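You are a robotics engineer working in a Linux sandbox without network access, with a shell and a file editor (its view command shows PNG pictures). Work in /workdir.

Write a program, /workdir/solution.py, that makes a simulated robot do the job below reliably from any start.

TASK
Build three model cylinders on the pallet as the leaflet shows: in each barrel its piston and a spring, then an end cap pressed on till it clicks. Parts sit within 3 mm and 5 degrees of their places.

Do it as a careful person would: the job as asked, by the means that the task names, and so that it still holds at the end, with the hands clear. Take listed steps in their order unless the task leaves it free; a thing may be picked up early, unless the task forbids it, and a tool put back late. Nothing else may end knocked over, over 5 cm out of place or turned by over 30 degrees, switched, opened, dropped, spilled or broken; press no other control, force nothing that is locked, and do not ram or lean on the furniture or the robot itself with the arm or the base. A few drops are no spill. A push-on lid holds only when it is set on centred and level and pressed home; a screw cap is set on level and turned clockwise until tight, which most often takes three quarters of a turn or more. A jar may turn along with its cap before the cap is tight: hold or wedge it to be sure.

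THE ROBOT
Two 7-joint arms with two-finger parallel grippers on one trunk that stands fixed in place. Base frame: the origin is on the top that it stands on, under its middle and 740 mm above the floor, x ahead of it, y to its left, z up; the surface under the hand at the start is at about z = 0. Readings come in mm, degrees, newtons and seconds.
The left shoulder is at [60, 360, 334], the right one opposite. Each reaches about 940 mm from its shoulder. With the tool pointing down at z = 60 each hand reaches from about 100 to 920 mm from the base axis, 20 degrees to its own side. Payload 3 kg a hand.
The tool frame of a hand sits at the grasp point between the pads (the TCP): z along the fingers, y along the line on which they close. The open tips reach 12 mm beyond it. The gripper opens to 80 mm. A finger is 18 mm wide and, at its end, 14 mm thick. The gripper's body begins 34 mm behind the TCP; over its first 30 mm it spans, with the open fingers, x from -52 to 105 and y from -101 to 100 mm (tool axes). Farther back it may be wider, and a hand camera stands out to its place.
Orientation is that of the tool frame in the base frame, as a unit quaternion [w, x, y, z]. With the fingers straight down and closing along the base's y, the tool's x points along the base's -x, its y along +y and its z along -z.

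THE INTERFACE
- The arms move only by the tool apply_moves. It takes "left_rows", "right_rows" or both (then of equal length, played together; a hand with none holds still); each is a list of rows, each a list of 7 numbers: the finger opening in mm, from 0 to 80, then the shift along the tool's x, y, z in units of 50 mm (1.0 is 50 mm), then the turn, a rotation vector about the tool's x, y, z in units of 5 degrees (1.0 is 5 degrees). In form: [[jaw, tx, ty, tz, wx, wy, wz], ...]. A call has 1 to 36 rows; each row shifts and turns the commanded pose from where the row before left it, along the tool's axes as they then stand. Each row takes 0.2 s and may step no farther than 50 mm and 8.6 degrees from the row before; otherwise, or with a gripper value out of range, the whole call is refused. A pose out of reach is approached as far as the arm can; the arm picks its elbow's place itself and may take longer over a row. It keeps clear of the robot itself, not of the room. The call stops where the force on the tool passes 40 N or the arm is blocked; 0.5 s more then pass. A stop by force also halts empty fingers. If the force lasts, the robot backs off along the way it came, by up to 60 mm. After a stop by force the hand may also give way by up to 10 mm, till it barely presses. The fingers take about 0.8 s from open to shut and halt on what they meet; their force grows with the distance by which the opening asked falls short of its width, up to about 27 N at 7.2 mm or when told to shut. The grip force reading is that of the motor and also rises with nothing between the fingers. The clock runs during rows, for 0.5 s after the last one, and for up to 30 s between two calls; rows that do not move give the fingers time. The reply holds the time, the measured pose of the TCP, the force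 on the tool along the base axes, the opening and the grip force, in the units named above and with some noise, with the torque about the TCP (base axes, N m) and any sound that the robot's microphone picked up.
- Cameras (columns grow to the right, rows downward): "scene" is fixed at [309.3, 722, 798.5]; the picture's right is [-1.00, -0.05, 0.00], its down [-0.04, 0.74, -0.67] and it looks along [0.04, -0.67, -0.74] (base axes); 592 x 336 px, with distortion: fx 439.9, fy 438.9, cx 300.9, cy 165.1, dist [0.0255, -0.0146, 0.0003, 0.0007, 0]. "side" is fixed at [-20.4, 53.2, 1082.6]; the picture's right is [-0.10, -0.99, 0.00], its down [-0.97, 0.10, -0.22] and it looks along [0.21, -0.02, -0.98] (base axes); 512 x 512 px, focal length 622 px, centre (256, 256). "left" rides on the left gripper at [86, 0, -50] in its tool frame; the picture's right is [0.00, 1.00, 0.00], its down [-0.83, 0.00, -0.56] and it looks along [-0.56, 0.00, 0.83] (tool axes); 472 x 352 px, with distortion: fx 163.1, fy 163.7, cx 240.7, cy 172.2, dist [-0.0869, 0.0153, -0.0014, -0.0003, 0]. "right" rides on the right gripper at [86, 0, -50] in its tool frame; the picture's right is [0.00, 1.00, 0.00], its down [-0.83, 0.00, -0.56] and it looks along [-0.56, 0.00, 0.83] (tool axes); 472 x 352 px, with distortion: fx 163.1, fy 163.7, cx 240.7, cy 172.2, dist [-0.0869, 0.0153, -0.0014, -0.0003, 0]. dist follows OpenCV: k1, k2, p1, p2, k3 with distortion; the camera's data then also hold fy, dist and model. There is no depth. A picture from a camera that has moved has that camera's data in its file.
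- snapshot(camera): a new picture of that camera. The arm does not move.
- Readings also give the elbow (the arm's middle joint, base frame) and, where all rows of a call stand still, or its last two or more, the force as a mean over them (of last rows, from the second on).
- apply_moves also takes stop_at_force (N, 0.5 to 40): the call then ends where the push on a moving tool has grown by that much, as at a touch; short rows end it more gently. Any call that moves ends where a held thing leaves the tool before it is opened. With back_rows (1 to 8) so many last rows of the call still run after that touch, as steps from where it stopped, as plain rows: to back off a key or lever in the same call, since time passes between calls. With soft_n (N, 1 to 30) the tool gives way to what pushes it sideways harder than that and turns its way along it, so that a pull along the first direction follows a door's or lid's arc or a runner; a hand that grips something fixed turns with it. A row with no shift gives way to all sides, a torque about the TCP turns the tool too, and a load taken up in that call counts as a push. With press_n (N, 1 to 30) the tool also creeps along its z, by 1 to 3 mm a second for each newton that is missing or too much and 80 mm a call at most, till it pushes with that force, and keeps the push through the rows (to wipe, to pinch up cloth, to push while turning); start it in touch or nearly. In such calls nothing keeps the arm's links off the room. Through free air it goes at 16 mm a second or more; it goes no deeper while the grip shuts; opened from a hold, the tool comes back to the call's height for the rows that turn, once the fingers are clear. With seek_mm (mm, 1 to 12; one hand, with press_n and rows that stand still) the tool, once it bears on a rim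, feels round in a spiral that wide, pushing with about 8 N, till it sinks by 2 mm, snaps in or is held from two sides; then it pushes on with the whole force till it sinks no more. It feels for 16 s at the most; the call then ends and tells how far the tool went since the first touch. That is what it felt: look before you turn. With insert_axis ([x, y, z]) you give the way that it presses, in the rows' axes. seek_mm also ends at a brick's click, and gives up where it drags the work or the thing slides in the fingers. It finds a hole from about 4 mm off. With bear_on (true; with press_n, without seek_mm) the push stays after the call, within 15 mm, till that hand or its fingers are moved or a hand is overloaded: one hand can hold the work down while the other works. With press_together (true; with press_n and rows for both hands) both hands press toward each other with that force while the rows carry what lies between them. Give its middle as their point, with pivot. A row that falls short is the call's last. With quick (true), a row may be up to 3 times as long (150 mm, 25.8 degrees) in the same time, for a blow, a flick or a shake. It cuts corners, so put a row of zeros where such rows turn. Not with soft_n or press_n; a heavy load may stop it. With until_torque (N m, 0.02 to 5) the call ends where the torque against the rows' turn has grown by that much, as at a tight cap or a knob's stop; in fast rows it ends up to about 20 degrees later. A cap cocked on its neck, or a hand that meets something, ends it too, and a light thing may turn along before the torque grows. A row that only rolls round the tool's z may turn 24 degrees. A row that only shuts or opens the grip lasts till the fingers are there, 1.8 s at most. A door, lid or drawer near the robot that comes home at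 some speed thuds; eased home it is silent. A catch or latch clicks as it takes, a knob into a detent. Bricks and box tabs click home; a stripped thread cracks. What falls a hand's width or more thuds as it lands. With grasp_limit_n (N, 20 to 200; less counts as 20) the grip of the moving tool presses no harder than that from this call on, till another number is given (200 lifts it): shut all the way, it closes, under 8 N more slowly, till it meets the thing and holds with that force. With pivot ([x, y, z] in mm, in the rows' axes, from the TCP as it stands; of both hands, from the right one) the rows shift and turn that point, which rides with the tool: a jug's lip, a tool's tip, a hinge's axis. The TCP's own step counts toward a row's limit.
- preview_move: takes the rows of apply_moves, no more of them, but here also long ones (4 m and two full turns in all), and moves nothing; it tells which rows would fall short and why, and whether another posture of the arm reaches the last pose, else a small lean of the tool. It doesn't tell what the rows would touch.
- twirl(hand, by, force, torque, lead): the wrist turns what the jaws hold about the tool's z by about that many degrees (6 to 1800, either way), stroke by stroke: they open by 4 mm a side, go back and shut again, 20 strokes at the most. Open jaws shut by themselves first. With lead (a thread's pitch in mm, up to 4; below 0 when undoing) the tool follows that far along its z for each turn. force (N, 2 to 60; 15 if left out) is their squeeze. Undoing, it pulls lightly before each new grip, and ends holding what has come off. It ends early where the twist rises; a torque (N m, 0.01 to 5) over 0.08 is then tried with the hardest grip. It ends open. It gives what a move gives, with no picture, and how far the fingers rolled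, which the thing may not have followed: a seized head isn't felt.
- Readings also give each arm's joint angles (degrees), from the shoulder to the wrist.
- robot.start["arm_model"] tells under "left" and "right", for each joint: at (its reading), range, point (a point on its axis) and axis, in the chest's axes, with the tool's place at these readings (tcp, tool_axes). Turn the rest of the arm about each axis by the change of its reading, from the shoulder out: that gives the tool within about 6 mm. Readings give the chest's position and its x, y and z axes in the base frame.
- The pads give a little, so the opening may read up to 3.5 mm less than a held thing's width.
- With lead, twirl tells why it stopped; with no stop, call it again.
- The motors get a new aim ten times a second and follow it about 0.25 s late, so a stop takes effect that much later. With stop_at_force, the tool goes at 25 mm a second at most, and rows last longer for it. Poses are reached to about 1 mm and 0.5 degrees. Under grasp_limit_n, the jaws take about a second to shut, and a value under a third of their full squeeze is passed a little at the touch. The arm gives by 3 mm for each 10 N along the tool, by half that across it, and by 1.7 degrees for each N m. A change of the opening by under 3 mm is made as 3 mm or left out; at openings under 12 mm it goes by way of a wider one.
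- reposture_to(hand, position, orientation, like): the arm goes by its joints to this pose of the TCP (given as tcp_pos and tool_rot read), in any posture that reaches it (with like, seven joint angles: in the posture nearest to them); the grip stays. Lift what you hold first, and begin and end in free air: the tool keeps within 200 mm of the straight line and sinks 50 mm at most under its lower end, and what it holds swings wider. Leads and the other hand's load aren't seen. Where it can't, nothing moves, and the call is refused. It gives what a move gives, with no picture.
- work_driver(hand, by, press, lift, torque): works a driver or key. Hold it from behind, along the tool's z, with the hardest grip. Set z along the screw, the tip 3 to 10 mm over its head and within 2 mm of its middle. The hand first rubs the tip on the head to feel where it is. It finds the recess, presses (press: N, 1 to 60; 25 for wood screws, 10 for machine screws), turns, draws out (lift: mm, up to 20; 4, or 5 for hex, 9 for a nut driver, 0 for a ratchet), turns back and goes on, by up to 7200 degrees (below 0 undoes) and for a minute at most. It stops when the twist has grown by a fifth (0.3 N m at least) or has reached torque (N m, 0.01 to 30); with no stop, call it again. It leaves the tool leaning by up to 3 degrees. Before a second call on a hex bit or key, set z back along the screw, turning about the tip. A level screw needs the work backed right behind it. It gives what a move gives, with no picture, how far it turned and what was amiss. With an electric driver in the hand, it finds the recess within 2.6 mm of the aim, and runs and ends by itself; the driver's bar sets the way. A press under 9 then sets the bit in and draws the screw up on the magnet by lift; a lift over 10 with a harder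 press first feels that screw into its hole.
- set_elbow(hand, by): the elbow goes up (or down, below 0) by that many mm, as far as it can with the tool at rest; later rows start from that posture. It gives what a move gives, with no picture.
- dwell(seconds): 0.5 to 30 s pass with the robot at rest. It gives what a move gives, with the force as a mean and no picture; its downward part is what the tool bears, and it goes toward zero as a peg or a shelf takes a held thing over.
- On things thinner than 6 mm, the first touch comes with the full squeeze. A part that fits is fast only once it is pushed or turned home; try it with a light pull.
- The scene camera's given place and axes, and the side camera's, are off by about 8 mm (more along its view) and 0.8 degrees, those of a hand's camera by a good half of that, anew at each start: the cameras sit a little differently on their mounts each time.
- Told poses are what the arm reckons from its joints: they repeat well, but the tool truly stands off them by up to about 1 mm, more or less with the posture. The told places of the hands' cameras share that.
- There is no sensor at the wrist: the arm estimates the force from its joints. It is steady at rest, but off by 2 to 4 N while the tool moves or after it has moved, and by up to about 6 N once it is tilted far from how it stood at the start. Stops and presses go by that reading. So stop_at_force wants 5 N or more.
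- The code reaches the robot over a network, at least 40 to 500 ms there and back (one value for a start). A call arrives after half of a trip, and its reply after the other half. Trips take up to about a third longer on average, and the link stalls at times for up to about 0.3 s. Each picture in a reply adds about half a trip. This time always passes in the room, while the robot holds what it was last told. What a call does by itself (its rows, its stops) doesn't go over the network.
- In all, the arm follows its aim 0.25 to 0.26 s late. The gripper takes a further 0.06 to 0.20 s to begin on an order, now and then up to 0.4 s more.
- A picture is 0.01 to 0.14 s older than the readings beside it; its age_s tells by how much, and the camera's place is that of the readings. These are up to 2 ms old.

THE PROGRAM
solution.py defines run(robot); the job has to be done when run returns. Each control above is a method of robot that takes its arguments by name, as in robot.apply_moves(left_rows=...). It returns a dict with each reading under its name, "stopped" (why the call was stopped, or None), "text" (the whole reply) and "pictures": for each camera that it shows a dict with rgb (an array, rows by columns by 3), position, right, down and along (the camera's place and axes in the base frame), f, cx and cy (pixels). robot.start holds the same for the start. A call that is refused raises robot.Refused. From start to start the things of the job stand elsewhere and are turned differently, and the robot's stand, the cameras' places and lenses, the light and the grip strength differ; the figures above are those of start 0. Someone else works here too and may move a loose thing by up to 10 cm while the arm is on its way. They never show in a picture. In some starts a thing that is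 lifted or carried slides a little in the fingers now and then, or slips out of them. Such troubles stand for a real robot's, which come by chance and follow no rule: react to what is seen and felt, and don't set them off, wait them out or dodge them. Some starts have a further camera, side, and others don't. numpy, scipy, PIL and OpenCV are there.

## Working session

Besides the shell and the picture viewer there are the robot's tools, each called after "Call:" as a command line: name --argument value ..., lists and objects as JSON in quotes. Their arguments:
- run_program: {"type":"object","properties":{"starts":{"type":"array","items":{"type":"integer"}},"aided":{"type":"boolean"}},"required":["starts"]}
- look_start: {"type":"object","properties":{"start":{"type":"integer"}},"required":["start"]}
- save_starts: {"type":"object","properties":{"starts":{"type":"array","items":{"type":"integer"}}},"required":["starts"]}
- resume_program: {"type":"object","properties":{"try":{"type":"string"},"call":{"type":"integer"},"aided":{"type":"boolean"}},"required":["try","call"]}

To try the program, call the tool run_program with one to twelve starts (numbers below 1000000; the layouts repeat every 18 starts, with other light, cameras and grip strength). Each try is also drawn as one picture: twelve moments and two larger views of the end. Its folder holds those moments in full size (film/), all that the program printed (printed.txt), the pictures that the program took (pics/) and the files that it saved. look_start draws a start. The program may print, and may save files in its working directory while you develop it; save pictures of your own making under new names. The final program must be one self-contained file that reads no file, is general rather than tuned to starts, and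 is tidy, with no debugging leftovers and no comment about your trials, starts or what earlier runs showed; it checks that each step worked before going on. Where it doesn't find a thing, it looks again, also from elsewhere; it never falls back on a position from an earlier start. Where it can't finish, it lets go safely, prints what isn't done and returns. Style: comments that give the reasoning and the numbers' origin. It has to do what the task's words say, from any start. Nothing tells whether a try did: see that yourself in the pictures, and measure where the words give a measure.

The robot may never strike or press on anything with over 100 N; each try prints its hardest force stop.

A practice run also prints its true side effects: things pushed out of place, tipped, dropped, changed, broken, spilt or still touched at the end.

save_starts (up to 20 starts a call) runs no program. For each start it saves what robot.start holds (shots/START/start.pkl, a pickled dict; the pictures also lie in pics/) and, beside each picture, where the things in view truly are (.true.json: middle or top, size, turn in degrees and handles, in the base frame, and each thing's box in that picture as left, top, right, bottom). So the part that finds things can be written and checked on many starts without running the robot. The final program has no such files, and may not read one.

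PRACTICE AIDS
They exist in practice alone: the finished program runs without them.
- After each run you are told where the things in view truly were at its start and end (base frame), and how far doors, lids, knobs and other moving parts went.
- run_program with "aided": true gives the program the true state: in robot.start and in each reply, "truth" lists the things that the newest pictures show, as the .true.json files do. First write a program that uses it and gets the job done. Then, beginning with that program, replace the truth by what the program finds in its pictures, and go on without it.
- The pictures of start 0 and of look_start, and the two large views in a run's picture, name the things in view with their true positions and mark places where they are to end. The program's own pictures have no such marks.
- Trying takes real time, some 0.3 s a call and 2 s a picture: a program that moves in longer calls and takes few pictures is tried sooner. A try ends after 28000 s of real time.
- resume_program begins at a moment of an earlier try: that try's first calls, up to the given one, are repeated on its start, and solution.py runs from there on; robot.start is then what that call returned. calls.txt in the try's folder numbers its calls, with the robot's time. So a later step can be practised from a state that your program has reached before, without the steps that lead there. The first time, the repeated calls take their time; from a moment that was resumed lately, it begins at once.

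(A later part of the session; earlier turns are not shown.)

```bash
cd /workdir && ls && wc -l src/*.py && cat src/00_head.py && cat dev/build.py
```

```text
dev
pics
runs
shots
solution.py
src
start0
view
   253 src/00_head.py
   685 src/20_vision.py
   237 src/30_arm.py
   202 src/40_room.py
   292 src/45_pilot.py
   425 src/50_job.py
    88 src/90_log.py
    20 src/93_exp.py
    38 src/94_drop.py
  2240 total
"""Build three model cylinders on the pallet, as the leaflet shows.

Units are mm, degrees and newtons. Places are in the robot's base frame,
whose z = 0 is the table top, unless they are said to be in the tool frame.
"""
from collections import Counter, namedtuple
from contextlib import suppress
from copy import copy
from dataclasses import dataclass, field
from functools import cached_property
from itertools import islice, product

import cv2
import numpy as np
from scipy import ndimage
from scipy.optimize import least_squares
from scipy.spatial.transform import Rotation

UP = np.array([0.0, 0.0, 1.0])
COMPASS = np.array([(np.cos(turn), np.sin(turn), 0) for turn in np.arange(32) * np.pi / 16])

# --------------------------------------------------------------------------
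# The kit
# --------------------------------------------------------------------------

# Every part is a stack of cylinders (radius, bottom, top), counted from its
# foot. `rims` are the circles (radius, height) that show as edges, which
# chamfers and the piston's seal move a little. `bore` is the radius of the
# opening in its top. `grip` is the height of the TCP over the foot with the
# fingers straight down: as deep as it can be while the tips, 12 mm lower,
# still clear what the part is put into. `width` is the diameter there.
Shape = namedtuple("Shape", "name stack rims bore grip width")
BARREL = Shape("barrel", ((18.0, 0.0, 32.0),),
               ((17.7, 0.4), (17.9, 31.8), (13.5, 32.2)), 13.0, 27.0, 36.0)
PISTON = Shape("piston", ((12.3, 0.0, 8.0), (5.0, 8.0, 44.0)),
               ((12.4, 3.0), (12.2, 7.7), (4.9, 8.1), (5.0, 42.8)), 0.0, 42.5, 10.0)
SPRING = Shape("spring", ((8.4, 0.0, 17.0),),
               ((8.3, 1.2), (8.3, 16.4), (6.9, 16.9)), 6.8, 17.0, 16.8)
CAP = Shape("cap", ((12.0, 0.0, 2.5), (18.0, 2.5, 12.0)),
            ((12.0, 0.0), (17.9, 3.0), (18.1, 10.9), (5.4, 12.6)), 5.7, 15.0, 36.0)
# The rim of a piston's foot is lost in shadow unless the piston lies.
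PISTON_FOOT = (12.2, 0.2)

SHAPE_OF = {
    "red barrel": BARREL, "black barrel": BARREL, "silver barrel": BARREL,
    "brass piston": PISTON, "nylon piston": PISTON,
    "spring": SPRING, "cap": CAP,
}

# The leaflet's plan. The pallet's own x points away from its orange strip,
# its y to the left of that; the fourth pocket, (29, 53), stays empty. The
# leaflet's steps go layer by layer: all barrels, all pistons, and so on.
PLAN = (
    ((-29.0, 53.0), ("red barrel", "brass piston", "spring", "cap")),
    ((-29.0, -53.0), ("black barrel", "nylon piston", "spring", "cap")),
    ((29.0, -53.0), ("silver barrel", "brass piston", "spring", "cap")),
)
KIT = Counter(kind for _, kinds in PLAN for kind in kinds)

# The pallet is a block of 110 x 160 mm with pockets 6 mm deep, raised over a
# plate of 100 x 200 mm. SEAT is the height of each part's foot in a finished
# cylinder: on the pocket's floor, on the barrel's 4 mm floor, on the piston's
# disc, and with the cap's shoulder on the barrel's rim.
PALLET_TOP = 53.3
PLATE_TOP = 14.0
PALLET_CORNERS = np.array([*product((-55, 55), (-80, 80), [PALLET_TOP]),
                           *product((-50, 50), (-100, 100), (0, PLATE_TOP))])
PALLET_HALF = np.array([55.0, 80.0])
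POCKETS = tuple(product((-29, 29), (-53, 53)))
POCKET_RADIUS = 19.3
STRIP_X = (-53.0, -45.0)
SEAT = {BARREL: 47.0, PISTON: 51.0, SPRING: 59.0, CAP: 76.5}
RIM = SEAT[BARREL] + 32

# The leaflet stands like a tent: 420 mm wide, 265 mm high, its ridge 134 mm
# and its rear foot 193 mm behind its front edge.
LEAFLET_HALF = 210.0
LEAFLET_RIDGE = np.array([134.0, 0.0, 265.0])
LEAFLET_REAR = np.array([193.0, 0.0, 0.0])
LEAFLET_CORNERS = np.array([corner + np.array([0, side * LEAFLET_HALF, 0])
                            for corner in (0, LEAFLET_RIDGE, LEAFLET_REAR) for side in (-1, 1)])


@dataclass(eq=False)
class Part:
    """A part, with the middle of its foot and the way from there to its top."""
    kind: str
    foot: np.ndarray
    axis: np.ndarray = field(default_factory=UP.copy)

    @property
    def shape(self):
        return SHAPE_OF[self.kind]

    @property
    def height(self):
        return self.shape.stack[-1][2]

    @property
    def middle(self):
        return self.foot + self.axis * self.height / 2

    @property
    def lowest(self):
        return self.hull()[:, 2].min()

    @property
    def highest(self):
        return self.hull()[:, 2].max()

    @property
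    def standing(self):
        return self.axis[2] > 0.95

    @property
    def lying(self):
        return bool(abs(self.axis[2]) <= 0.95)

    def resting_at(self, spot):
        """The part, shifted so that it rests with its middle over the spot."""
        return self.moved(np.eye(3), spot - flat(self.middle) - UP * self.lowest)

    def moved(self, rot, shift):
        return Part(self.kind, rot @ self.foot + shift, rot @ self.axis)

    def ring(self, radius, height, count):
        """Points on a circle round the axis, and their outward directions."""
        across = np.cross(self.axis, np.eye(3)[np.abs(self.axis).argmin()])
        across = unit(across)
        turn = np.linspace(0, 2 * np.pi, count, endpoint=False)[:, None]
        out = np.cos(turn) * across + np.sin(turn) * np.cross(self.axis, across)
        return self.foot + height * self.axis + radius * out, out

    def hull(self):
        """Points on the outside, at most 10 mm apart."""
        return np.vstack([
            self.ring(radius, height, 16)[0]
            for radius, bottom, top in self.shape.stack
            for height in np.linspace(bottom, top, int((top - bottom) / 10) + 2)])


@dataclass(eq=False)
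class Site:
    """One pocket of the pallet, what belongs in it and what is in it."""
    offset: tuple
    kinds: tuple
    parts: list = field(default_factory=list)
    clicked: bool = False

    @property
    def layer(self):
        """The index of the part at hand. A cap stays at hand till it has clicked."""
        return min(len(self.parts), len(self.kinds) - 1)

    @property
    def wanted(self):
        return self.kinds[self.layer]

    def seated(self, pallet, kind=None):
        """A part, by default the wanted one, where it belongs."""
        kind = kind or self.wanted
        return Part(kind, pallet.place([*self.offset, SEAT[SHAPE_OF[kind]]]))


class Lost(Exception):
    """The held part has slipped out of the fingers."""


class Hindered(Exception):
    """A move found no way, or didn't get to its end."""


class Trouble(Exception):
    """Something that trying again won't mend."""


# --------------------------------------------------------------------------
# Geometry
# --------------------------------------------------------------------------

def first(entry):
    return entry[0]


def unit(vector):
    return vector / np.linalg.norm(vector, axis=-1, keepdims=True)


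def turn_by(degrees):
    """The rotation matrix of a rotation vector."""
    return cv2.Rodrigues(np.radians(np.asarray(degrees, float)))[0]


def turn_of(rot):
    """The rotation vector of a rotation matrix."""
    return np.degrees(Rotation.from_matrix(rot).as_rotvec())


def bearing(vector):
    return np.degrees(np.arctan2(vector[1], vector[0]))


def wrapped(angle):
    return (angle + 180) % 360 - 180


def flat(point):
    return np.array([point[0], point[1], 0.0])


class Frame(namedtuple("Frame", "origin yaw")):
    """Where a thing that stands level is, and how it is turned."""

    def place(self, points):
        return np.asarray(points) @ turn_by(UP * self.yaw).T + self.origin


class Pose(namedtuple("Pose", "pos yaw pitch")):
    """A tool pose whose closing line is level.

    At yaw 0 and pitch 0 the fingers point down and the camera is on the
    robot's side. A positive pitch raises the camera and swings the
    fingertips under it. Yaw isn't wrapped, so that it tells how the last
    joint is wound.
    """

    @property
    def rot(self):
        return turn_by(UP * self.yaw) @ turn_by([0, 180 + self.pitch, 0])

    def shifted(self, by):
        return self._replace(pos=self.pos + by)

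    def backed(self, by):
        return self.shifted(-by * self.rot[:, 2])

    def at_height(self, z):
        return self.shifted((z - self.pos[2]) * UP)

    def toward(self, other, share):
        return Pose(*(a + (b - a) * share for a, b in zip(self, other)))


def subdivided(path, step, turn):
    """The poses after path[0], at most `step` mm and `turn` degrees apart."""
    poses = []
    for a, b in zip(path, path[1:]):
        count = max(np.linalg.norm(b.pos - a.pos) / step,
                    np.hypot(b.yaw - a.yaw, b.pitch - a.pitch) / turn)
        count = max(1, int(np.ceil(count)))
        poses += [a.toward(b, (i + 1) / count) for i in range(count)]
    return poses

import sys,glob
parts=sorted(f for f in glob.glob('/workdir/src/*.py') if not f.split('/')[-1].startswith('9'))
src=''.join(open(f).read() for f in parts)
open('/workdir/dev/sol.py','w').write(src)
for extra in sys.argv[1:]:
    if extra!='-': src+='\n'+open(f'/workdir/src/{extra}.py').read()
if sys.argv[1:]: open('/workdir/solution.py','w').write(src.rstrip()+'\n')
```

```bash
cd /workdir && cat src/50_job.py
```

```text
# --------------------------------------------------------------------------
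# The job
# --------------------------------------------------------------------------

# Places of the camera for a look over one arm's half of the table: x, y to
# the arm's side, and yaw to that side. The overview is taken from 360 mm,
# which keeps the fingers above the leaflet while its place is unknown.
OVERVIEW = ((385, 380, 0), (330, 190, -15), (330, 10, -20))
SWEEP = ((385, 420, 0), (290, 440, 15), (260, 520, 65), (260, 230, -30), (385, 220, 0),
         (385, 20, -10), (220, 50, -25), (230, 60, -80))
SECOND_SWEEP = ((430, 560, 20), (200, 560, 50), (330, 330, 0), (440, 290, -20),
                (300, 130, -10), (230, 200, -90), (170, 0, -45))
# Views round a point: yaw, pitch, and the camera's way back from it and over it.
ROUND_VIEWS = ((0, 0, 60, 150), (-60, 0, 50, 130), (-35, 28, 15, 160), (0, 30, 10, 170),
               (60, 0, 50, 130), (35, -10, 60, 130), (0, 0, 40, 110))

# Parts go in if they are within 1.5 mm. After a miss, the places round about
# are tried, first toward and away from the camera, where sight is least sure.
PECKS = ((0, 0), (1.5, 0), (-1.5, 0), (0, 1.5), (0, -1.5), (3, 0), (-3, 0))

# A part takes 2 steps, or 4 if it has to be set down between, and 4 more for
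# each fall.
STEPS_PER_PART = 24


def sweep_poses(arm, places, height):
    return [aimed((x, y * arm.side, height), yaw * arm.side, 15) for x, y, yaw in places]


def poses_round(arm, point):
    poses = []
    for yaw, pitch, back, height in ROUND_VIEWS:
        yaw = yaw * arm.side + arm.azimuth(point) * 0.7
        poses.append(aimed(point + turn_by(UP * yaw) @ [-back, 0, height], yaw, pitch))
    return poses


class Job:

    def __init__(self, robot):
        self.robot = robot
        self.arms = [Arm(robot, "left"), Arm(robot, "right")]
        self.room = Room(self.arms)
        self.pilot = Pilot(self.arms, self.room)
        self.planner = Planner(self.arms, self.room)
        self.aim = None             # (arm, pose) of the step under way
        self.unfound = Counter()    # what the last search didn't find
        self.begun = False          # whether any part has been reached for
        self.fruitless = 0          # times in a row that there was nothing to take

    # ---- looking

    def survey(self):
        """Find the pallet and the leaflet, learn how the cameras sit, find the parts."""
        for arm in self.arms:
            arm.follow([self.room.risen(arm.pose, 370)])
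        views = []
        for places in (OVERVIEW, SWEEP, SECOND_SWEEP):
            for arm in self.pilot.in_turn():
                views += self.pilot.pictures(arm, sweep_poses(arm, places, 360))
            pallet, leaflet = find_pallet(views), find_leaflet(views)
            if pallet and leaflet:
                break
        else:
            raise Trouble("the pallet or the leaflet is not to be found")
        self.room.furnish(pallet, leaflet)
        for arm in self.pilot.in_turn():
            self.calibrate(arm, pallet)
        middle = np.mean([arm.pallet.origin for arm in self.arms], axis=0)
        self.room.furnish(Frame(middle, self.arms[0].pallet.yaw), find_leaflet(views) or leaflet)
        self.search()

    def calibrate(self, arm, pallet):
        """Picture the pallet from several sides, till the pictures agree."""
        for higher in (0, 20, 40):
            top = pallet.origin + (PALLET_TOP + higher) * UP
            views = self.pilot.pictures(arm, poses_round(arm, top))
            if len(views) >= 4:
                lens_fix, seen, share = fit_camera(views, pallet)
                # A good fit puts over nine tenths of the edges in place.
                if share > 0.75:
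                    arm.lens_fix, arm.pallet = lens_fix, seen
                    return
        raise Trouble(f"the {arm.name} hand's camera doesn't make out the pallet")

    def search(self):
        """Find the loose parts anew; from more places if some aren't found at first."""
        room, views, known = self.room, [], self.room.loose
        for places, height in ((SWEEP, 290), (SECOND_SWEEP, 290 - 20 * self.fruitless)):
            for arm in self.pilot.in_turn():
                views += self.pilot.pictures(arm, sweep_poses(arm, places, height))
            room.first_views = room.first_views or list(views)
            room.loose, scan, doubts = [], Scan(views, room), 0
            for part in scan.candidates():
                if self.is_as_expected(part, known):
                    room.loose.append(part)
                elif doubts < 4:
                    doubts += not self.examine(part, scan)
            known, self.unfound = known + room.loose, room.missing()
            if not self.unfound:
                return

    def is_as_expected(self, part, known):
        """Whether the part stands where it stood, or the work hasn't begun."""
        return part.standing and part.lowest < 5 and (not self.begun or any(
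            other.kind == part.kind and other.standing
            and np.linalg.norm(other.foot - part.foot) < 6 for other in known))

    def examine(self, guess, scan=None):
        """Look at a place from close by and all round; note the part if it is there.

        Where the hand has no room for that, the scan's pictures have to do.
        """
        self.room.loose.append(guess)
        views = []
        for arm in self.pilot.in_turn():
            for higher in (10, 60):
                if len(views) < 4:
                    views += self.pilot.pictures(arm, poses_round(arm, guess.middle + higher * UP))
            if len(views) >= 3:
                break
        else:
            views += scan.nearest_views(guess.middle) if scan else []
        part = views and recognise(views, guess, self.room, scan.bears_out if scan else bool)
        self.room.loose[-1:] = [part] if part else []
        return bool(part)

    # ---- taking

    def fetch(self, site):
        """Take a part of the kind that the site wants."""
        if self.fruitless or self.room.missing() - self.unfound:
            self.search()
        self.fruitless += 1
        for grasps in self.planner.grasp_groups(site):
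            for arm in dict.fromkeys(grasp.arm for grasp in grasps):
                self.fruitless = 0
                self.pilot.use(arm)
                for _, part, pose in [grasp for grasp in grasps if grasp.arm is arm][:6]:
                    arm.jaw = opening(part, pose)
                    if self.pilot.way(arm, pose.backed(70), pose, self.room.risen(pose, 150)):
                        self.aim = arm, pose
                        self.pick(arm, part, pose)
                        if not arm.held:
                            self.planner.failed.append(self.aim)
                        return
                    self.planner.failed.append((arm, pose))
        if self.fruitless > 2:
            self.fruitless = 0
            raise Trouble("it is not to be found, or lies where no hand fits")
        self.pilot.recover()

    def track(self, arm, part, views, within):
        """Look at the part again; False if it has moved too far for the plan to hold."""
        views.append(arm.look())
        seen = sight_part(views, part)
        if seen is None:
            self.room.loose.remove(part)
            return False
        steady = np.linalg.norm(seen.middle - part.middle) < within and seen.axis @ part.axis > 0.99
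        part.foot, part.axis = seen.foot, seen.axis
        return steady

    def pick(self, arm, part, pose):
        """Take the part, looking at it from above, from close by and between the fingers."""
        def aim():
            return pose.shifted(part.middle - expected)

        self.begun = True
        views, expected = [], part.middle
        self.pilot.overhead(arm, part.middle, pose, (75, 110, 150, 190))
        if not self.track(arm, part, views, 4):
            return
        # The tips stop 8 mm over the part before they go round it.
        over = part.highest + 8 + tip_depth(pose.pitch) - pose.pos[2]
        over /= np.cos(np.radians(pose.pitch))
        self.pilot.reach(arm, aim().backed(70), aim().backed(over))
        if self.track(arm, part, views, 2.5):
            arm.slide([aim().pos - arm.pos], 3, stop_at_force=TOUCH)
            if np.linalg.norm(aim().pos - arm.pos) > 3:
                raise Hindered
            # Tilted back, the camera is now too near the table to tell distances.
            if pose.pitch < -10 or self.track(arm, part, views, 2.5):
                self.room.loose.remove(part)
                arm.open_to(0)
                if arm.grips(part.shape) or part.lying and not arm.is_empty:
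                    arm.take(part)
                else:
                    arm.open_to(opening(part, pose) + 4)
        arm.follow([arm.pose.backed(70)], step=25)

    # ---- putting

    def release(self, arm, shape):
        arm.held = None
        arm.open_to(max(letting_go(shape), arm.read("grip_width") + 10))
        arm.follow([arm.pose.backed(60)], step=20)

    def put_down(self, arm, site):
        """Set the held part down where it can be taken in a better way."""
        for pose, resting in islice(self.planner.set_downs(arm, site), 16):
            above = pose.shifted(40 * UP)
            if self.pilot.way(arm, above, pose, pose.backed(60), self.room.risen(pose, 150)):
                self.aim = arm, pose
                # The last 14 mm are felt, in case the part has slid down in the fingers.
                self.pilot.reach(arm, above, pose.shifted(14 * UP))
                arm.slide([(pose.pos[2] - 1 - arm.pos[2]) * UP], 2, stop_at_force=TOUCH)
                self.release(arm, resting.shape)
                return self.examine(resting)
            self.planner.failed.append((arm, pose))
        raise Hindered

    def stance(self, arm, site, pitch):
        """A pose at the site that the hand has a way to, or None."""
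        for pose in self.planner.insertions(arm, site, pitch):
            if self.pilot.way(arm, pose.at_height(150), pose):
                self.aim = arm, pose
                return pose
            self.planner.failed.append((arm, pose))
        return None

    def any_stance(self, site):
        for arm in self.pilot.in_turn():
            pose = self.stance(arm, site, 0.0)
            if pose:
                return arm, pose
        raise Hindered

    def sight_seat(self, arm, site, pose):
        """The wanted part where it belongs, as seen from above; None if the barrel is gone."""
        part = site.seated(arm.pallet)
        self.pilot.overhead(arm, part.foot, pose, (150, 190))
        view = arm.look()
        arm.held = sight_held(view, arm.held)
        if not site.parts:
            part.foot[:2] = sight_pocket(view, arm.pallet, site)[:2]
            return part
        barrel = sight_part([view], site.parts[0])
        # A barrel has 1.3 mm of play in its pocket.
        if barrel is None or np.linalg.norm(flat(barrel.foot - part.foot)) > 4.5:
            site.parts.clear()
            return None
        part.foot[:2] = barrel.foot[:2]
        return part

    def insert(self, arm, site):
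        """Put the held part in at the site; False if it is still in the hand."""
        if arm.held.kind != site.wanted or arm.holds_askew or abs(arm.upright_pitch) > 16:
            return False
        pose = self.stance(arm, site, arm.upright_pitch)
        seated = pose and self.sight_seat(arm, site, pose)
        if not seated:
            return False
        entry = max([PALLET_TOP] + [part.highest for part in site.parts])

        def hovering(aside, gap):
            foot = flat(seated.foot) + turn_by(UP * pose.yaw) @ [*aside, entry + gap]
            return arm.placing(foot, pose.yaw, arm.upright_pitch)

        self.pilot.reach(arm, hovering((0, 0), 25), hovering((0, 0), 10))
        arm.heard_snap = False
        for aside in PECKS:
            arm.held = sight_held(arm.look(), arm.held)
            if abs(arm.upright_pitch - pose.pitch) > 12:
                break
            if abs(arm.upright_pitch - arm.pose.pitch) > 2:
                arm.follow([hovering(aside, 10)], step=10)
            arm.line_up(hovering(aside, 6).pos)
            if self.lower(arm, seated, entry):
                site.parts.append(seated)
                self.release(arm, seated.shape)
                self.check(arm, site, pose)
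                return True
            arm.slide([(hovering(aside, 10).pos[2] - arm.pos[2]) * UP], 8)
        self.planner.failed.append((arm, pose))
        return False

    @staticmethod
    def lower(arm, seated, entry):
        """Lower the held part toward its seat; False if it stops short."""
        goal = seated.foot[2] - 1
        if seated.shape is not BARREL:
            # The fingertips stay over the barrel's rim, and the part falls the rest.
            tips = arm.pos[2] - tip_depth(arm.pose.pitch)
            goal = max(goal, arm.carried().foot[2] - (tips - RIM - 1))
        for force in (TOUCH, FIRM):
            arm.slide([(goal - arm.carried().foot[2]) * UP], 2, stop_at_force=force)
            foot = arm.carried().foot[2]
            # A miss stops 6 mm short or more; a cap's catch holds it 1.5 mm up.
            if foot - max(goal, seated.foot[2]) < (4.5 if seated.shape is CAP else 3):
                return True
            if foot > entry - 5:
                break
        return False

    def shows(self, arm, pose, part):
        """Whether the part is seen in its seat. Glare may hide it from one height."""
        for heights in ((115, 150), (145, 180)):
            self.pilot.overhead(arm, part.foot, pose, heights)
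            if shows_seated(arm.look(), part):
                return True
        return False

    def check(self, arm, site, pose):
        """The part that was felt to go in must be seen there, or found nowhere else."""
        if not self.shows(arm, pose, site.parts[-1]):
            part = site.parts.pop()
            self.search()
            if part.kind in self.unfound:
                site.parts.append(part)

    def seek_dropped(self, site):
        """Search for a part that fell. If it's nowhere else, it may have fallen in."""
        self.pilot.recover()
        self.search()
        if site.wanted in self.unfound:
            arm, pose = self.any_stance(site)
            part = site.seated(arm.pallet)
            if self.shows(arm, pose, part):
                site.parts.append(part)

    def press_cap(self, site):
        """Grip the cap by its upper half, and press it till it clicks.

        The fingertips then stand 5 mm over the barrel's rim, which leaves room
        for the cap's way home and for the pads' give.
        """
        arm, pose = self.any_stance(site)
        pose = Pose(flat(site.parts[-1].foot) + (RIM + 18) * UP, pose.yaw, 0.0)
        arm.jaw = letting_go(CAP)
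        self.pilot.reach(arm, pose.shifted(30 * UP), pose)
        arm.line_up(pose.pos)
        arm.open_to(0)
        if not arm.grips(CAP):
            site.parts.pop()
            return self.release(arm, CAP)
        # Under load the arm also gives outward, by a quarter of its give along the tool.
        push = -UP - 0.25 * unit(flat(arm.pos - arm.shoulder))
        commanded = arm.pos
        # The catch takes about 15 N, which is 8 mm of command with the cap's own 2 mm.
        for depth in (10, 3, 3):
            pressed = arm.slide([push * depth], 2, stop_at_force=35)
            commanded = commanded + push * depth if pressed else arm.pos
            if not pressed or arm.heard_snap or arm.read("force")[2] > 32:
                break
        arm.slide([arm.pos - commanded], 2)
        site.clicked = arm.heard_snap
        if not site.clicked:
            self.planner.failed.append(self.aim)
        return self.release(arm, CAP)

    # ---- one step, and all of them

    def advance(self, site):
        """Do the next thing that the site needs."""
        holder = next((arm for arm in self.arms if arm.held), None)
        try:
            if holder:
                if not self.insert(holder, site):
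                    self.put_down(holder, site)
            elif len(site.parts) == len(site.kinds):
                self.press_cap(site)
            else:
                self.fetch(site)
        except Lost:
            self.seek_dropped(site)

    def attempt(self, step, *arguments):
        """Do a step. If a move fails, note the pose, get clear and return False."""
        self.aim = None
        try:
            step(*arguments)
            return True
        except (Hindered, self.robot.Refused):
            if self.aim:
                self.planner.failed.append(self.aim)
            with suppress(Hindered, Lost, self.robot.Refused):
                self.pilot.recover()
            return False

    def build(self):
        """Work layer by layer, as the leaflet's steps do."""
        if not any(self.attempt(self.survey) for _ in range(3)):
            raise Trouble("the arms can't get round the table")
        waiting, steps = list(self.room.sites), Counter()
        while waiting:
            site = min(waiting, key=lambda site: site.layer)
            steps[site, site.layer] += 1
            try:
                if steps[site, site.layer] > STEPS_PER_PART:
                    raise Trouble("all tries failed")
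                self.attempt(self.advance, site)
            except Trouble as trouble:
                print(f"Giving up on the {site.wanted} for the {site.kinds[0]}: {trouble}.")
                waiting.remove(site)
            if site.clicked:
                waiting.remove(site)

    def let_go(self, arm):
        """Set down what the hand still holds: on a free spot, else right below."""
        with suppress(Lost):
            if arm.held and not self.attempt(self.put_down, arm, self.room.sites[0]) and arm.held:
                arm.slide([-arm.carried().lowest * UP], 5, stop_at_force=TOUCH)
                self.attempt(self.release, arm, arm.held.shape)

    def finish(self):
        for arm in self.arms:
            self.let_go(arm)
        for arm in self.arms:
            self.attempt(self.pilot.park, arm)
        for site in self.room.sites:
            if not site.clicked:
                print(f"Not done: the cylinder with the {site.kinds[0]},",
                      f"from its {site.wanted} on.")


def run(robot):
    job = Job(robot)
    try:
        job.build()
    except Trouble as trouble:
        print(f"Stopping: {trouble}.")
    job.finish()
```

```bash
cd /workdir && cat src/30_arm.py src/40_room.py
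```

```text
# --------------------------------------------------------------------------
# One arm
# --------------------------------------------------------------------------

CAMERA_AT = np.array([86.0, 0.0, -50.0])    # tool frame, as documented
ROWS_PER_CALL = 36
ROW_TURN = 8.0                              # a row may turn 8.6 degrees
TOUCH = 7.0                                 # the force reading wanders by up to 4 N
FIRM = 12.0                                 # more than a part that merely rubs


def tip_depth(pitch):
    """How far the lowest corner of a finger (18 wide, 12 long) is under the TCP."""
    angle = np.radians(pitch)
    return 12 * np.cos(angle) + 9 * abs(np.sin(angle))


def aimed(camera, yaw, pitch):
    """The tool pose that puts the hand's camera at the given point."""
    pose = Pose(np.asarray(camera, float), yaw, pitch)
    return pose.shifted(-pose.rot @ CAMERA_AT)


class Arm:
    """Moves one arm, and knows which poses it can take with ease."""

    def __init__(self, robot, name):
        self.robot, self.name = robot, name
        self.side = 1 if name == "left" else -1
        self.reply = robot.start
        self.jaw = float(np.clip(self.read("grip_width"), 0, 80))
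        self.held = None                # a Part in the tool frame
        self.lens_fix = np.zeros(6)     # see View
        self.pallet = None              # the pallet's Frame as this arm reckons
        self.parked = False
        self.heard_snap = False
        model = robot.start["arm_model"][name]
        self.model = {key: np.array(value, float) for key, value in model.items()}
        self.chest = np.array(robot.start["chest position"], float)
        self.shoulder = self.chest + self.model["point"][1]

    def read(self, what):
        return self.reply[f"{self.name}_{what}"]

    @property
    def pos(self):
        return np.array(self.read("tcp_pos"), float)

    @property
    def rot(self):
        return Rotation.from_quat(np.roll(self.read("tool_rot"), -1)).as_matrix()

    @property
    def pose(self):
        rot = self.rot
        # The last joint tells which turn of the yaw the hand is in.
        wound = self.azimuth(self.pos) + self.side * self.read("joint angles")[6]
        yaw = wound + wrapped(bearing(rot[:, 1]) - 90 - wound)
        return Pose(self.pos, yaw, np.degrees(np.arctan2(rot[2, 0], -rot[2, 2])))

    def azimuth(self, point):
        return bearing(point - self.shoulder)

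    def radius(self, point):
        return np.linalg.norm(flat(point - self.shoulder))

    def windings(self, yaw, point):
        """The turns of this yaw that the last joint (-209 to 119) allows there."""
        return [turn for turn in wrapped(yaw) + np.array([-360, 0, 360])
                if -195 <= self.side * (turn - self.azimuth(point)) <= 105]

    # ---- kinematics

    def chain(self, angles):
        """The joints' points and axes, and the tool's place and axes."""
        rot, shift, points, axes = np.eye(3), self.chest, [], []
        for point, axis, by in zip(self.model["point"], self.model["axis"],
                                   angles - self.model["at"]):
            points.append(rot @ point + shift)
            axes.append(rot @ unit(axis))
            turn = turn_by(axes[-1] * by)
            rot, shift = turn @ rot, turn @ (shift - points[-1]) + points[-1]
        return (np.array(points), np.array(axes), rot @ self.model["tcp"] + shift,
                rot @ self.model["tool_axes"].T)

    def posture(self, pose):
        """Joint angles and points for the pose with the elbow up, or None."""
        goal = pose.rot
        azimuth = self.azimuth(pose.backed(200).pos)
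        angles = np.array([-self.side * azimuth, 20, 0, 130, 0, 40,
                           self.side * (pose.yaw - azimuth)])
        free = [0, 1, 3, 4, 5, 6]       # joint 3 at zero keeps the elbow up
        for _ in range(40):
            points, axes, pos, rot = self.chain(angles)
            # 300 mm weigh as much as a radian.
            miss = np.r_[(pose.pos - pos) / 300, np.radians(turn_of(goal @ rot.T))]
            if np.linalg.norm(miss) < 0.005:
                return angles, points
            rates = np.c_[np.cross(axes, pos - points) / 300, axes][free]
            step = rates @ np.linalg.solve(rates.T @ rates + 0.001 * np.eye(6), miss)
            angles[free] += np.degrees(step) / max(1, np.abs(step).max() / 0.4)
        return None

    def strain(self, angles):
        """0 for an easy posture, 1 and more where a joint is nearly at its end.

        Near an end the arm swings its elbow out or flips its wrist, and then
        its links are no longer where they were planned to be. Joint 4 counts
        as straight at 30 degrees, and joint 5 as flipping at 110.
        """
        low, high = self.model["range"].T.copy()
        low[3], low[4], high[4] = 30, -110, 110
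        room = np.minimum(angles - low, high - angles).min()
        return max(0.0, (14 - room) / 10)

    # ---- commands

    def rows(self, poses):
        pos, rot, rows = self.pos, self.rot, []
        for pose in poses:
            rows.append([self.jaw, *(rot.T @ (pose.pos - pos) / 50),
                         *(turn_of(rot.T @ pose.rot) / 5)])
            pos, rot = pose.pos, pose.rot
        return [[float(value) for value in row] for row in rows]

    def play(self, rows, **options):
        """Play rows; True unless something stopped them."""
        for start in range(0, len(rows), ROWS_PER_CALL):
            batch = {f"{self.name}_rows": rows[start:start + ROWS_PER_CALL]}
            self.reply = self.robot.apply_moves(**batch, **options)
            self.heard_snap |= "snap" in self.reply["text"]
            stopped = self.reply["stopped"] or ""
            if self.held and ("left the tool" in stopped or self.is_empty):
                self.held = None
                raise Lost
            if stopped:
                return False
        return True

    def follow(self, path, step=40.0):
        """Go through the poses, which are taken to be in free air."""
        self.parked = False
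        done = self.play(self.rows(subdivided([self.pose, *path], step, ROW_TURN)))
        if not done or np.linalg.norm(self.pos - path[-1].pos) > 6:
            raise Hindered

    @property
    def elbow_is_out(self):
        """Joint 3 stays within 40 degrees unless the arm had to swing its elbow."""
        return abs(self.read("joint angles")[2]) > 45

    def raise_elbow(self):
        """The arm keeps a swung elbow, and later winds its shoulder up with it."""
        if self.elbow_is_out:
            with suppress(self.robot.Refused):
                self.reply = self.robot.set_elbow(hand=self.name, by=300)

    def reposture(self, pose):
        """Go to the pose by the joints, into the posture with the elbow up."""
        self.parked = False
        self.reply = self.robot.reposture_to(
            hand=self.name, position=pose.pos.tolist(), like=self.posture(pose)[0].tolist(),
            orientation=np.roll(Rotation.from_matrix(pose.rot).as_quat(), 1).tolist())

    def allows(self, path):
        """Whether the robot's own check passes the path."""
        poses = subdivided([self.pose, *path], 200, 45)[:ROWS_PER_CALL]
        reply = self.robot.preview_move(**{f"{self.name}_rows": self.rows(poses)})
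        return "fall short" not in reply["text"]

    def slide(self, shifts, step, **options):
        """Shift the tool by each of `shifts` in turn, without turning it."""
        rows = []
        for shift in shifts:
            count = max(1, int(np.ceil(np.linalg.norm(shift) / step)))
            move = self.rot.T @ shift / count / 50
            rows += [[self.jaw, *map(float, move), 0.0, 0.0, 0.0]] * count
        return self.play(rows, **options)

    def open_to(self, width):
        self.jaw = float(width)
        self.slide([np.zeros(3)], 1)

    def line_up(self, goal):
        """Bring the TCP within 0.3 mm of the upright line through `goal`.

        Joint friction swallows small steps, and leaves an error that depends
        on the way the arm last went. So each correction is made on a short
        way up, and ends going down, as the insertion will.
        """
        for _ in range(4):
            miss = goal - self.pos
            if np.linalg.norm(miss[:2]) < 0.3:
                return
            if not self.slide([miss + 6 * UP, -6 * UP, np.zeros(3)], 6, stop_at_force=FIRM):
                raise Hindered

    def grips(self, shape):
        """The pads give, so a held part reads up to 3.5 mm under its width."""
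        return -4.5 < self.read("grip_width") - shape.width < 1.5

    @property
    def is_empty(self):
        """Whether the fingers have shut on nothing. The thinnest grip reads 6.5 mm."""
        return self.read("grip_width") < 4

    @property
    def holds_askew(self):
        """Whether the held part points along the closing line, more or less."""
        return abs(self.held.axis[1]) > 0.3

    @property
    def upright_pitch(self):
        """The pitch at which the held part stands upright."""
        return np.degrees(np.arctan2(self.held.axis[0], -self.held.axis[2]))

    def carried(self):
        """The held part in the base frame."""
        return self.held.moved(self.rot, self.pos)

    def take(self, part):
        """Note the part, given in the base frame, as being in the hand."""
        self.held = part.moved(self.rot.T, -self.rot.T @ self.pos)
        if not self.holds_askew:
            # The pads turn it square to their closing line.
            self.held.axis = unit(self.held.axis * [1, 0, 1])

    def placing(self, foot, yaw, pitch):
        """The pose that puts the held part's foot at the given point."""
        pose = Pose(foot, yaw, pitch)
        return pose.shifted(-pose.rot @ self.held.foot)

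    def look(self):
        picture = self.robot.snapshot(camera=self.name)["pictures"][self.name]
        return View(picture, self)


# --------------------------------------------------------------------------
# Keeping clear of things
# --------------------------------------------------------------------------

CLEAR = 4.0         # least room between the hand and anything else
TIGHT = 1.5         # or this, where nothing else will do: the balls have 1 mm to spare
ROOMY = 15.0        # more room than this is no better


def hand_boxes(jaw):
    """Boxes (low corner, high corner) in the tool frame that hold the hand.

    The documented span, x -52 to 105 and y +-101, is filled only by a narrow
    plug and the camera; the body between them is 66 mm thick, and 50 mm at
    its ends. The fingers bend outward above their pads.
    """
    half = jaw / 2
    boxes = [((-33, -69, -130), (33, 69, -34)),         # body
             ((-25, -102, -130), (25, 102, -34)),
             ((-52, -18, -130), (0, 18, -45)),          # plug
             ((0, -22, -110), (88, 22, -40)),           # camera
             ((0, -22, -110), (106, 22, -56)),
             ((0, -22, -110), (118, 22, -68)),
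             ((-50, -50, -260), (50, 50, -100))]        # wrist
    for inner, outer, width, back, front in ((half, half + 14, 9, -7, 12),
                                             (half, half + 27, 11, -34, -7)):
        boxes += [((-width, inner, back), (width, outer, front)),
                  ((-width, -outer, back), (width, -inner, front))]
    return np.array(boxes, float)


SEEN_BOXES = [0, 1, 7, 8, 9, 10]    # those that the hand's camera sees


def hand_depth(pitch):
    """How far the hand's lowest corner is under the TCP."""
    down = np.array([-np.sin(np.radians(pitch)), 0, np.cos(np.radians(pitch))])
    return (hand_boxes(0) * down).max(1).sum(1).max()


def balls(points, radius):
    return np.c_[points, np.full(len(points), float(radius))]


def lattice(corner, *sides, spacing):
    """Points that fill the parallelogram or box spanned by `sides`."""
    shares = [np.linspace(0, 1, int(np.linalg.norm(side) / spacing) + 2)
              for side in sides]
    return np.array(corner) + np.array(list(product(*shares))) @ np.array(sides)


def pallet_balls(pallet):
    """The block's top, and the flat plate, 100 x 200 mm, that it is bolted to."""
    x, y = PALLET_HALF - 3
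    top = lattice((-x, -y, PALLET_TOP - 3), (2 * x, 0, 0), (0, 2 * y, 0), spacing=7)
    plate = lattice((-48, -98, PLATE_TOP - 4), (96, 0, 0), (0, 196, 0), spacing=7)
    return balls(pallet.place(np.vstack([top, plate])), 4)


def leaflet_balls(leaflet):
    """Its two slopes, with 4 mm to spare for the doubt about where it stands."""
    width = np.array([0, 2 * LEAFLET_HALF, 0])
    inset = np.array([5, -LEAFLET_HALF, 0])
    front = lattice(inset, width, LEAFLET_RIDGE, spacing=12)
    rear = lattice(LEAFLET_REAR - width / 2, width, LEAFLET_RIDGE - LEAFLET_REAR,
                   spacing=12)
    return balls(leaflet.place(np.vstack([front, rear])), 9)


def partition_balls():
    """A partition stands behind the table, 750 mm ahead or a little more."""
    return balls(lattice((765, -700, 0), (0, 1400, 0), (0, 0, 520), spacing=40), 30)


def robot_balls(arms):
    """The arms' feet and the post between them, grown by the berth that the
    robot keeps from itself, so that few plans fail its own check."""
    found = [(0, 0, 0, 62), (-70, 0, 0, 62), (30, 0, 98, 52), (55, 0, 98, 48), (0, 0, 60, 52)]
    found += [(0, 0, z, 60) for z in range(100, 400, 30)]
    for arm in arms:
        x, y, _ = arm.shoulder
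        found += [(x - back, y, z, 96) for z in (0, 20) for back in (0, 45, 90)]
        found += [(x, y, z, 84) for z in range(50, 400, 25)]
    return np.array(found, float)


def clearance(pose, jaw, obstacles, held=None):
    """The room between the hand, with what it holds, and the obstacles (balls).

    The table is allowed as near as 2 mm, which grasps of low parts need.
    """
    if pose.pos[2] - hand_depth(pose.pitch) < 2:
        return 0.0
    boxes = hand_boxes(jaw)
    if held is not None:
        hull = held.hull()
        boxes = np.vstack([boxes, [[hull.min(0), hull.max(0)]]])
    middle, half = boxes.mean(1), (boxes[:, 1] - boxes[:, 0]) / 2
    local = (obstacles[:, :3] - pose.pos) @ pose.rot
    spare = obstacles[:, 3:] + ROOMY
    near = ((local > boxes[:, 0].min(0) - spare)
            & (local < boxes[:, 1].max(0) + spare)).all(1)
    gaps = np.maximum(np.abs(local[near, None] - middle) - half, 0)
    gaps = np.linalg.norm(gaps, axis=2) - obstacles[near, 3:]
    return gaps.min(initial=ROOMY)


class Room:
    """What stands on the table, and how an arm gets past it."""

    def __init__(self, arms):
        self.robot = robot_balls(arms)
        self.pallet = self.leaflet = None
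        self.fixtures = np.zeros((0, 4))
        self.first_views = []       # of the table before the work began
        self.loose = []
        self.sites = [Site(*entry) for entry in PLAN]

    def furnish(self, pallet, leaflet):
        self.pallet, self.leaflet = pallet, leaflet
        self.fixtures = np.vstack([pallet_balls(pallet), leaflet_balls(leaflet),
                                   partition_balls()])

    def built(self):
        return [part for site in self.sites for part in site.parts]

    def missing(self):
        """The kinds of the kit that are neither built in nor known to be loose."""
        return KIT - Counter(part.kind for part in self.loose + self.built())

    def is_table(self, point):
        """Whether the place under the point is free of fixtures and the robot's feet."""
        taken = np.vstack([self.fixtures, self.robot])
        gaps = np.linalg.norm(taken[:, :3] - flat(point) - 8 * UP, axis=1) - taken[:, 3]
        return gaps.min() > 3

    def obstacles(self, but=()):
        hulls = [balls(part.hull(), 1.5) for part in self.loose + self.built()
                 if part not in but]
        return np.vstack([self.robot, self.fixtures, *hulls])

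    def strain(self, arm, pose):
        """The arm's strain at the pose; infinite if its wrist would hit something."""
        found = arm.posture(pose)
        if found is None:
            return np.inf
        angles, points = found
        elbow, wrist, flange = points[3], points[5], points[6]
        # The links near the wrist are up to 130 mm thick.
        for point in (wrist, (wrist + flange) / 2, wrist + (elbow - wrist) / 3):
            gaps = np.linalg.norm(self.fixtures[:, :3] - point, axis=1)
            if min(point[2], gaps.min(initial=np.inf)) < 85:
                return np.inf
        return arm.strain(angles)

    def is_free(self, arm, path):
        """Whether the hand has room all along. It may start with less, if
        that doesn't shrink on the first leg."""
        obstacles = self.obstacles()
        at_start = clearance(path[0], arm.jaw, obstacles, arm.held)
        return all(clearance(pose, arm.jaw, obstacles, arm.held) >= least
                   for leg, least in ((path[:2], min(CLEAR, max(at_start - 1, 0.5))),
                                      (path[1:], CLEAR))
                   for pose in subdivided(leg, 15, 8))

    def routes(self, arm, goal):
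        """Free paths to the goal: straight, or up, round the shoulder and down.

        Going round the shoulder keeps the joints between their values at the
        two ends. The lowest height carries a piston 10 mm over the cylinders,
        the highest over the leaflet. An end that lies between the robot's
        feet is left or entered from the front.
        """
        if np.isinf(self.strain(arm, goal)):
            return
        start = arm.pose
        near = np.linalg.norm(start.pos - goal.pos) < 130 and abs(start.yaw - goal.yaw) < 30
        if near and min(start.pos[2], goal.pos[2]) > 55 and self.is_free(arm, [start, goal]):
            yield [goal]
        for height, fronts in product((150, 200, 260, 330), ((0, 0), (110, 0), (0, 110))):
            up, down = (self.risen(pose, height) for pose in (start, goal))
            out, back = (pose.shifted([front, 0, 0]) for pose, front in zip((up, down), fronts))
            arc = []
            for share in np.linspace(0, 1, 5):
                pose = out.toward(back, share)
                radius, azimuth = (
                    measure(out.pos) * (1 - share) + measure(back.pos) * share
                    for measure in (arm.radius, arm.azimuth))
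                pos = flat(arm.shoulder) + turn_by(UP * azimuth) @ [radius, 0, pose.pos[2]]
                arc.append(pose._replace(pos=pos))
            path = [up, *arc, down, goal]
            if (self.is_free(arm, [start, *path])
                    and max(self.strain(arm, pose) for pose in arc[1:]) < 1.2):
                yield path

    @staticmethod
    def risen(pose, height):
        """The pose, drawn back along the fingers to at least that height."""
        rise = max(0.0, height - pose.pos[2])
        back = min(rise / np.cos(np.radians(pose.pitch)), 80)
        return pose.backed(back).at_height(pose.pos[2] + rise)
```

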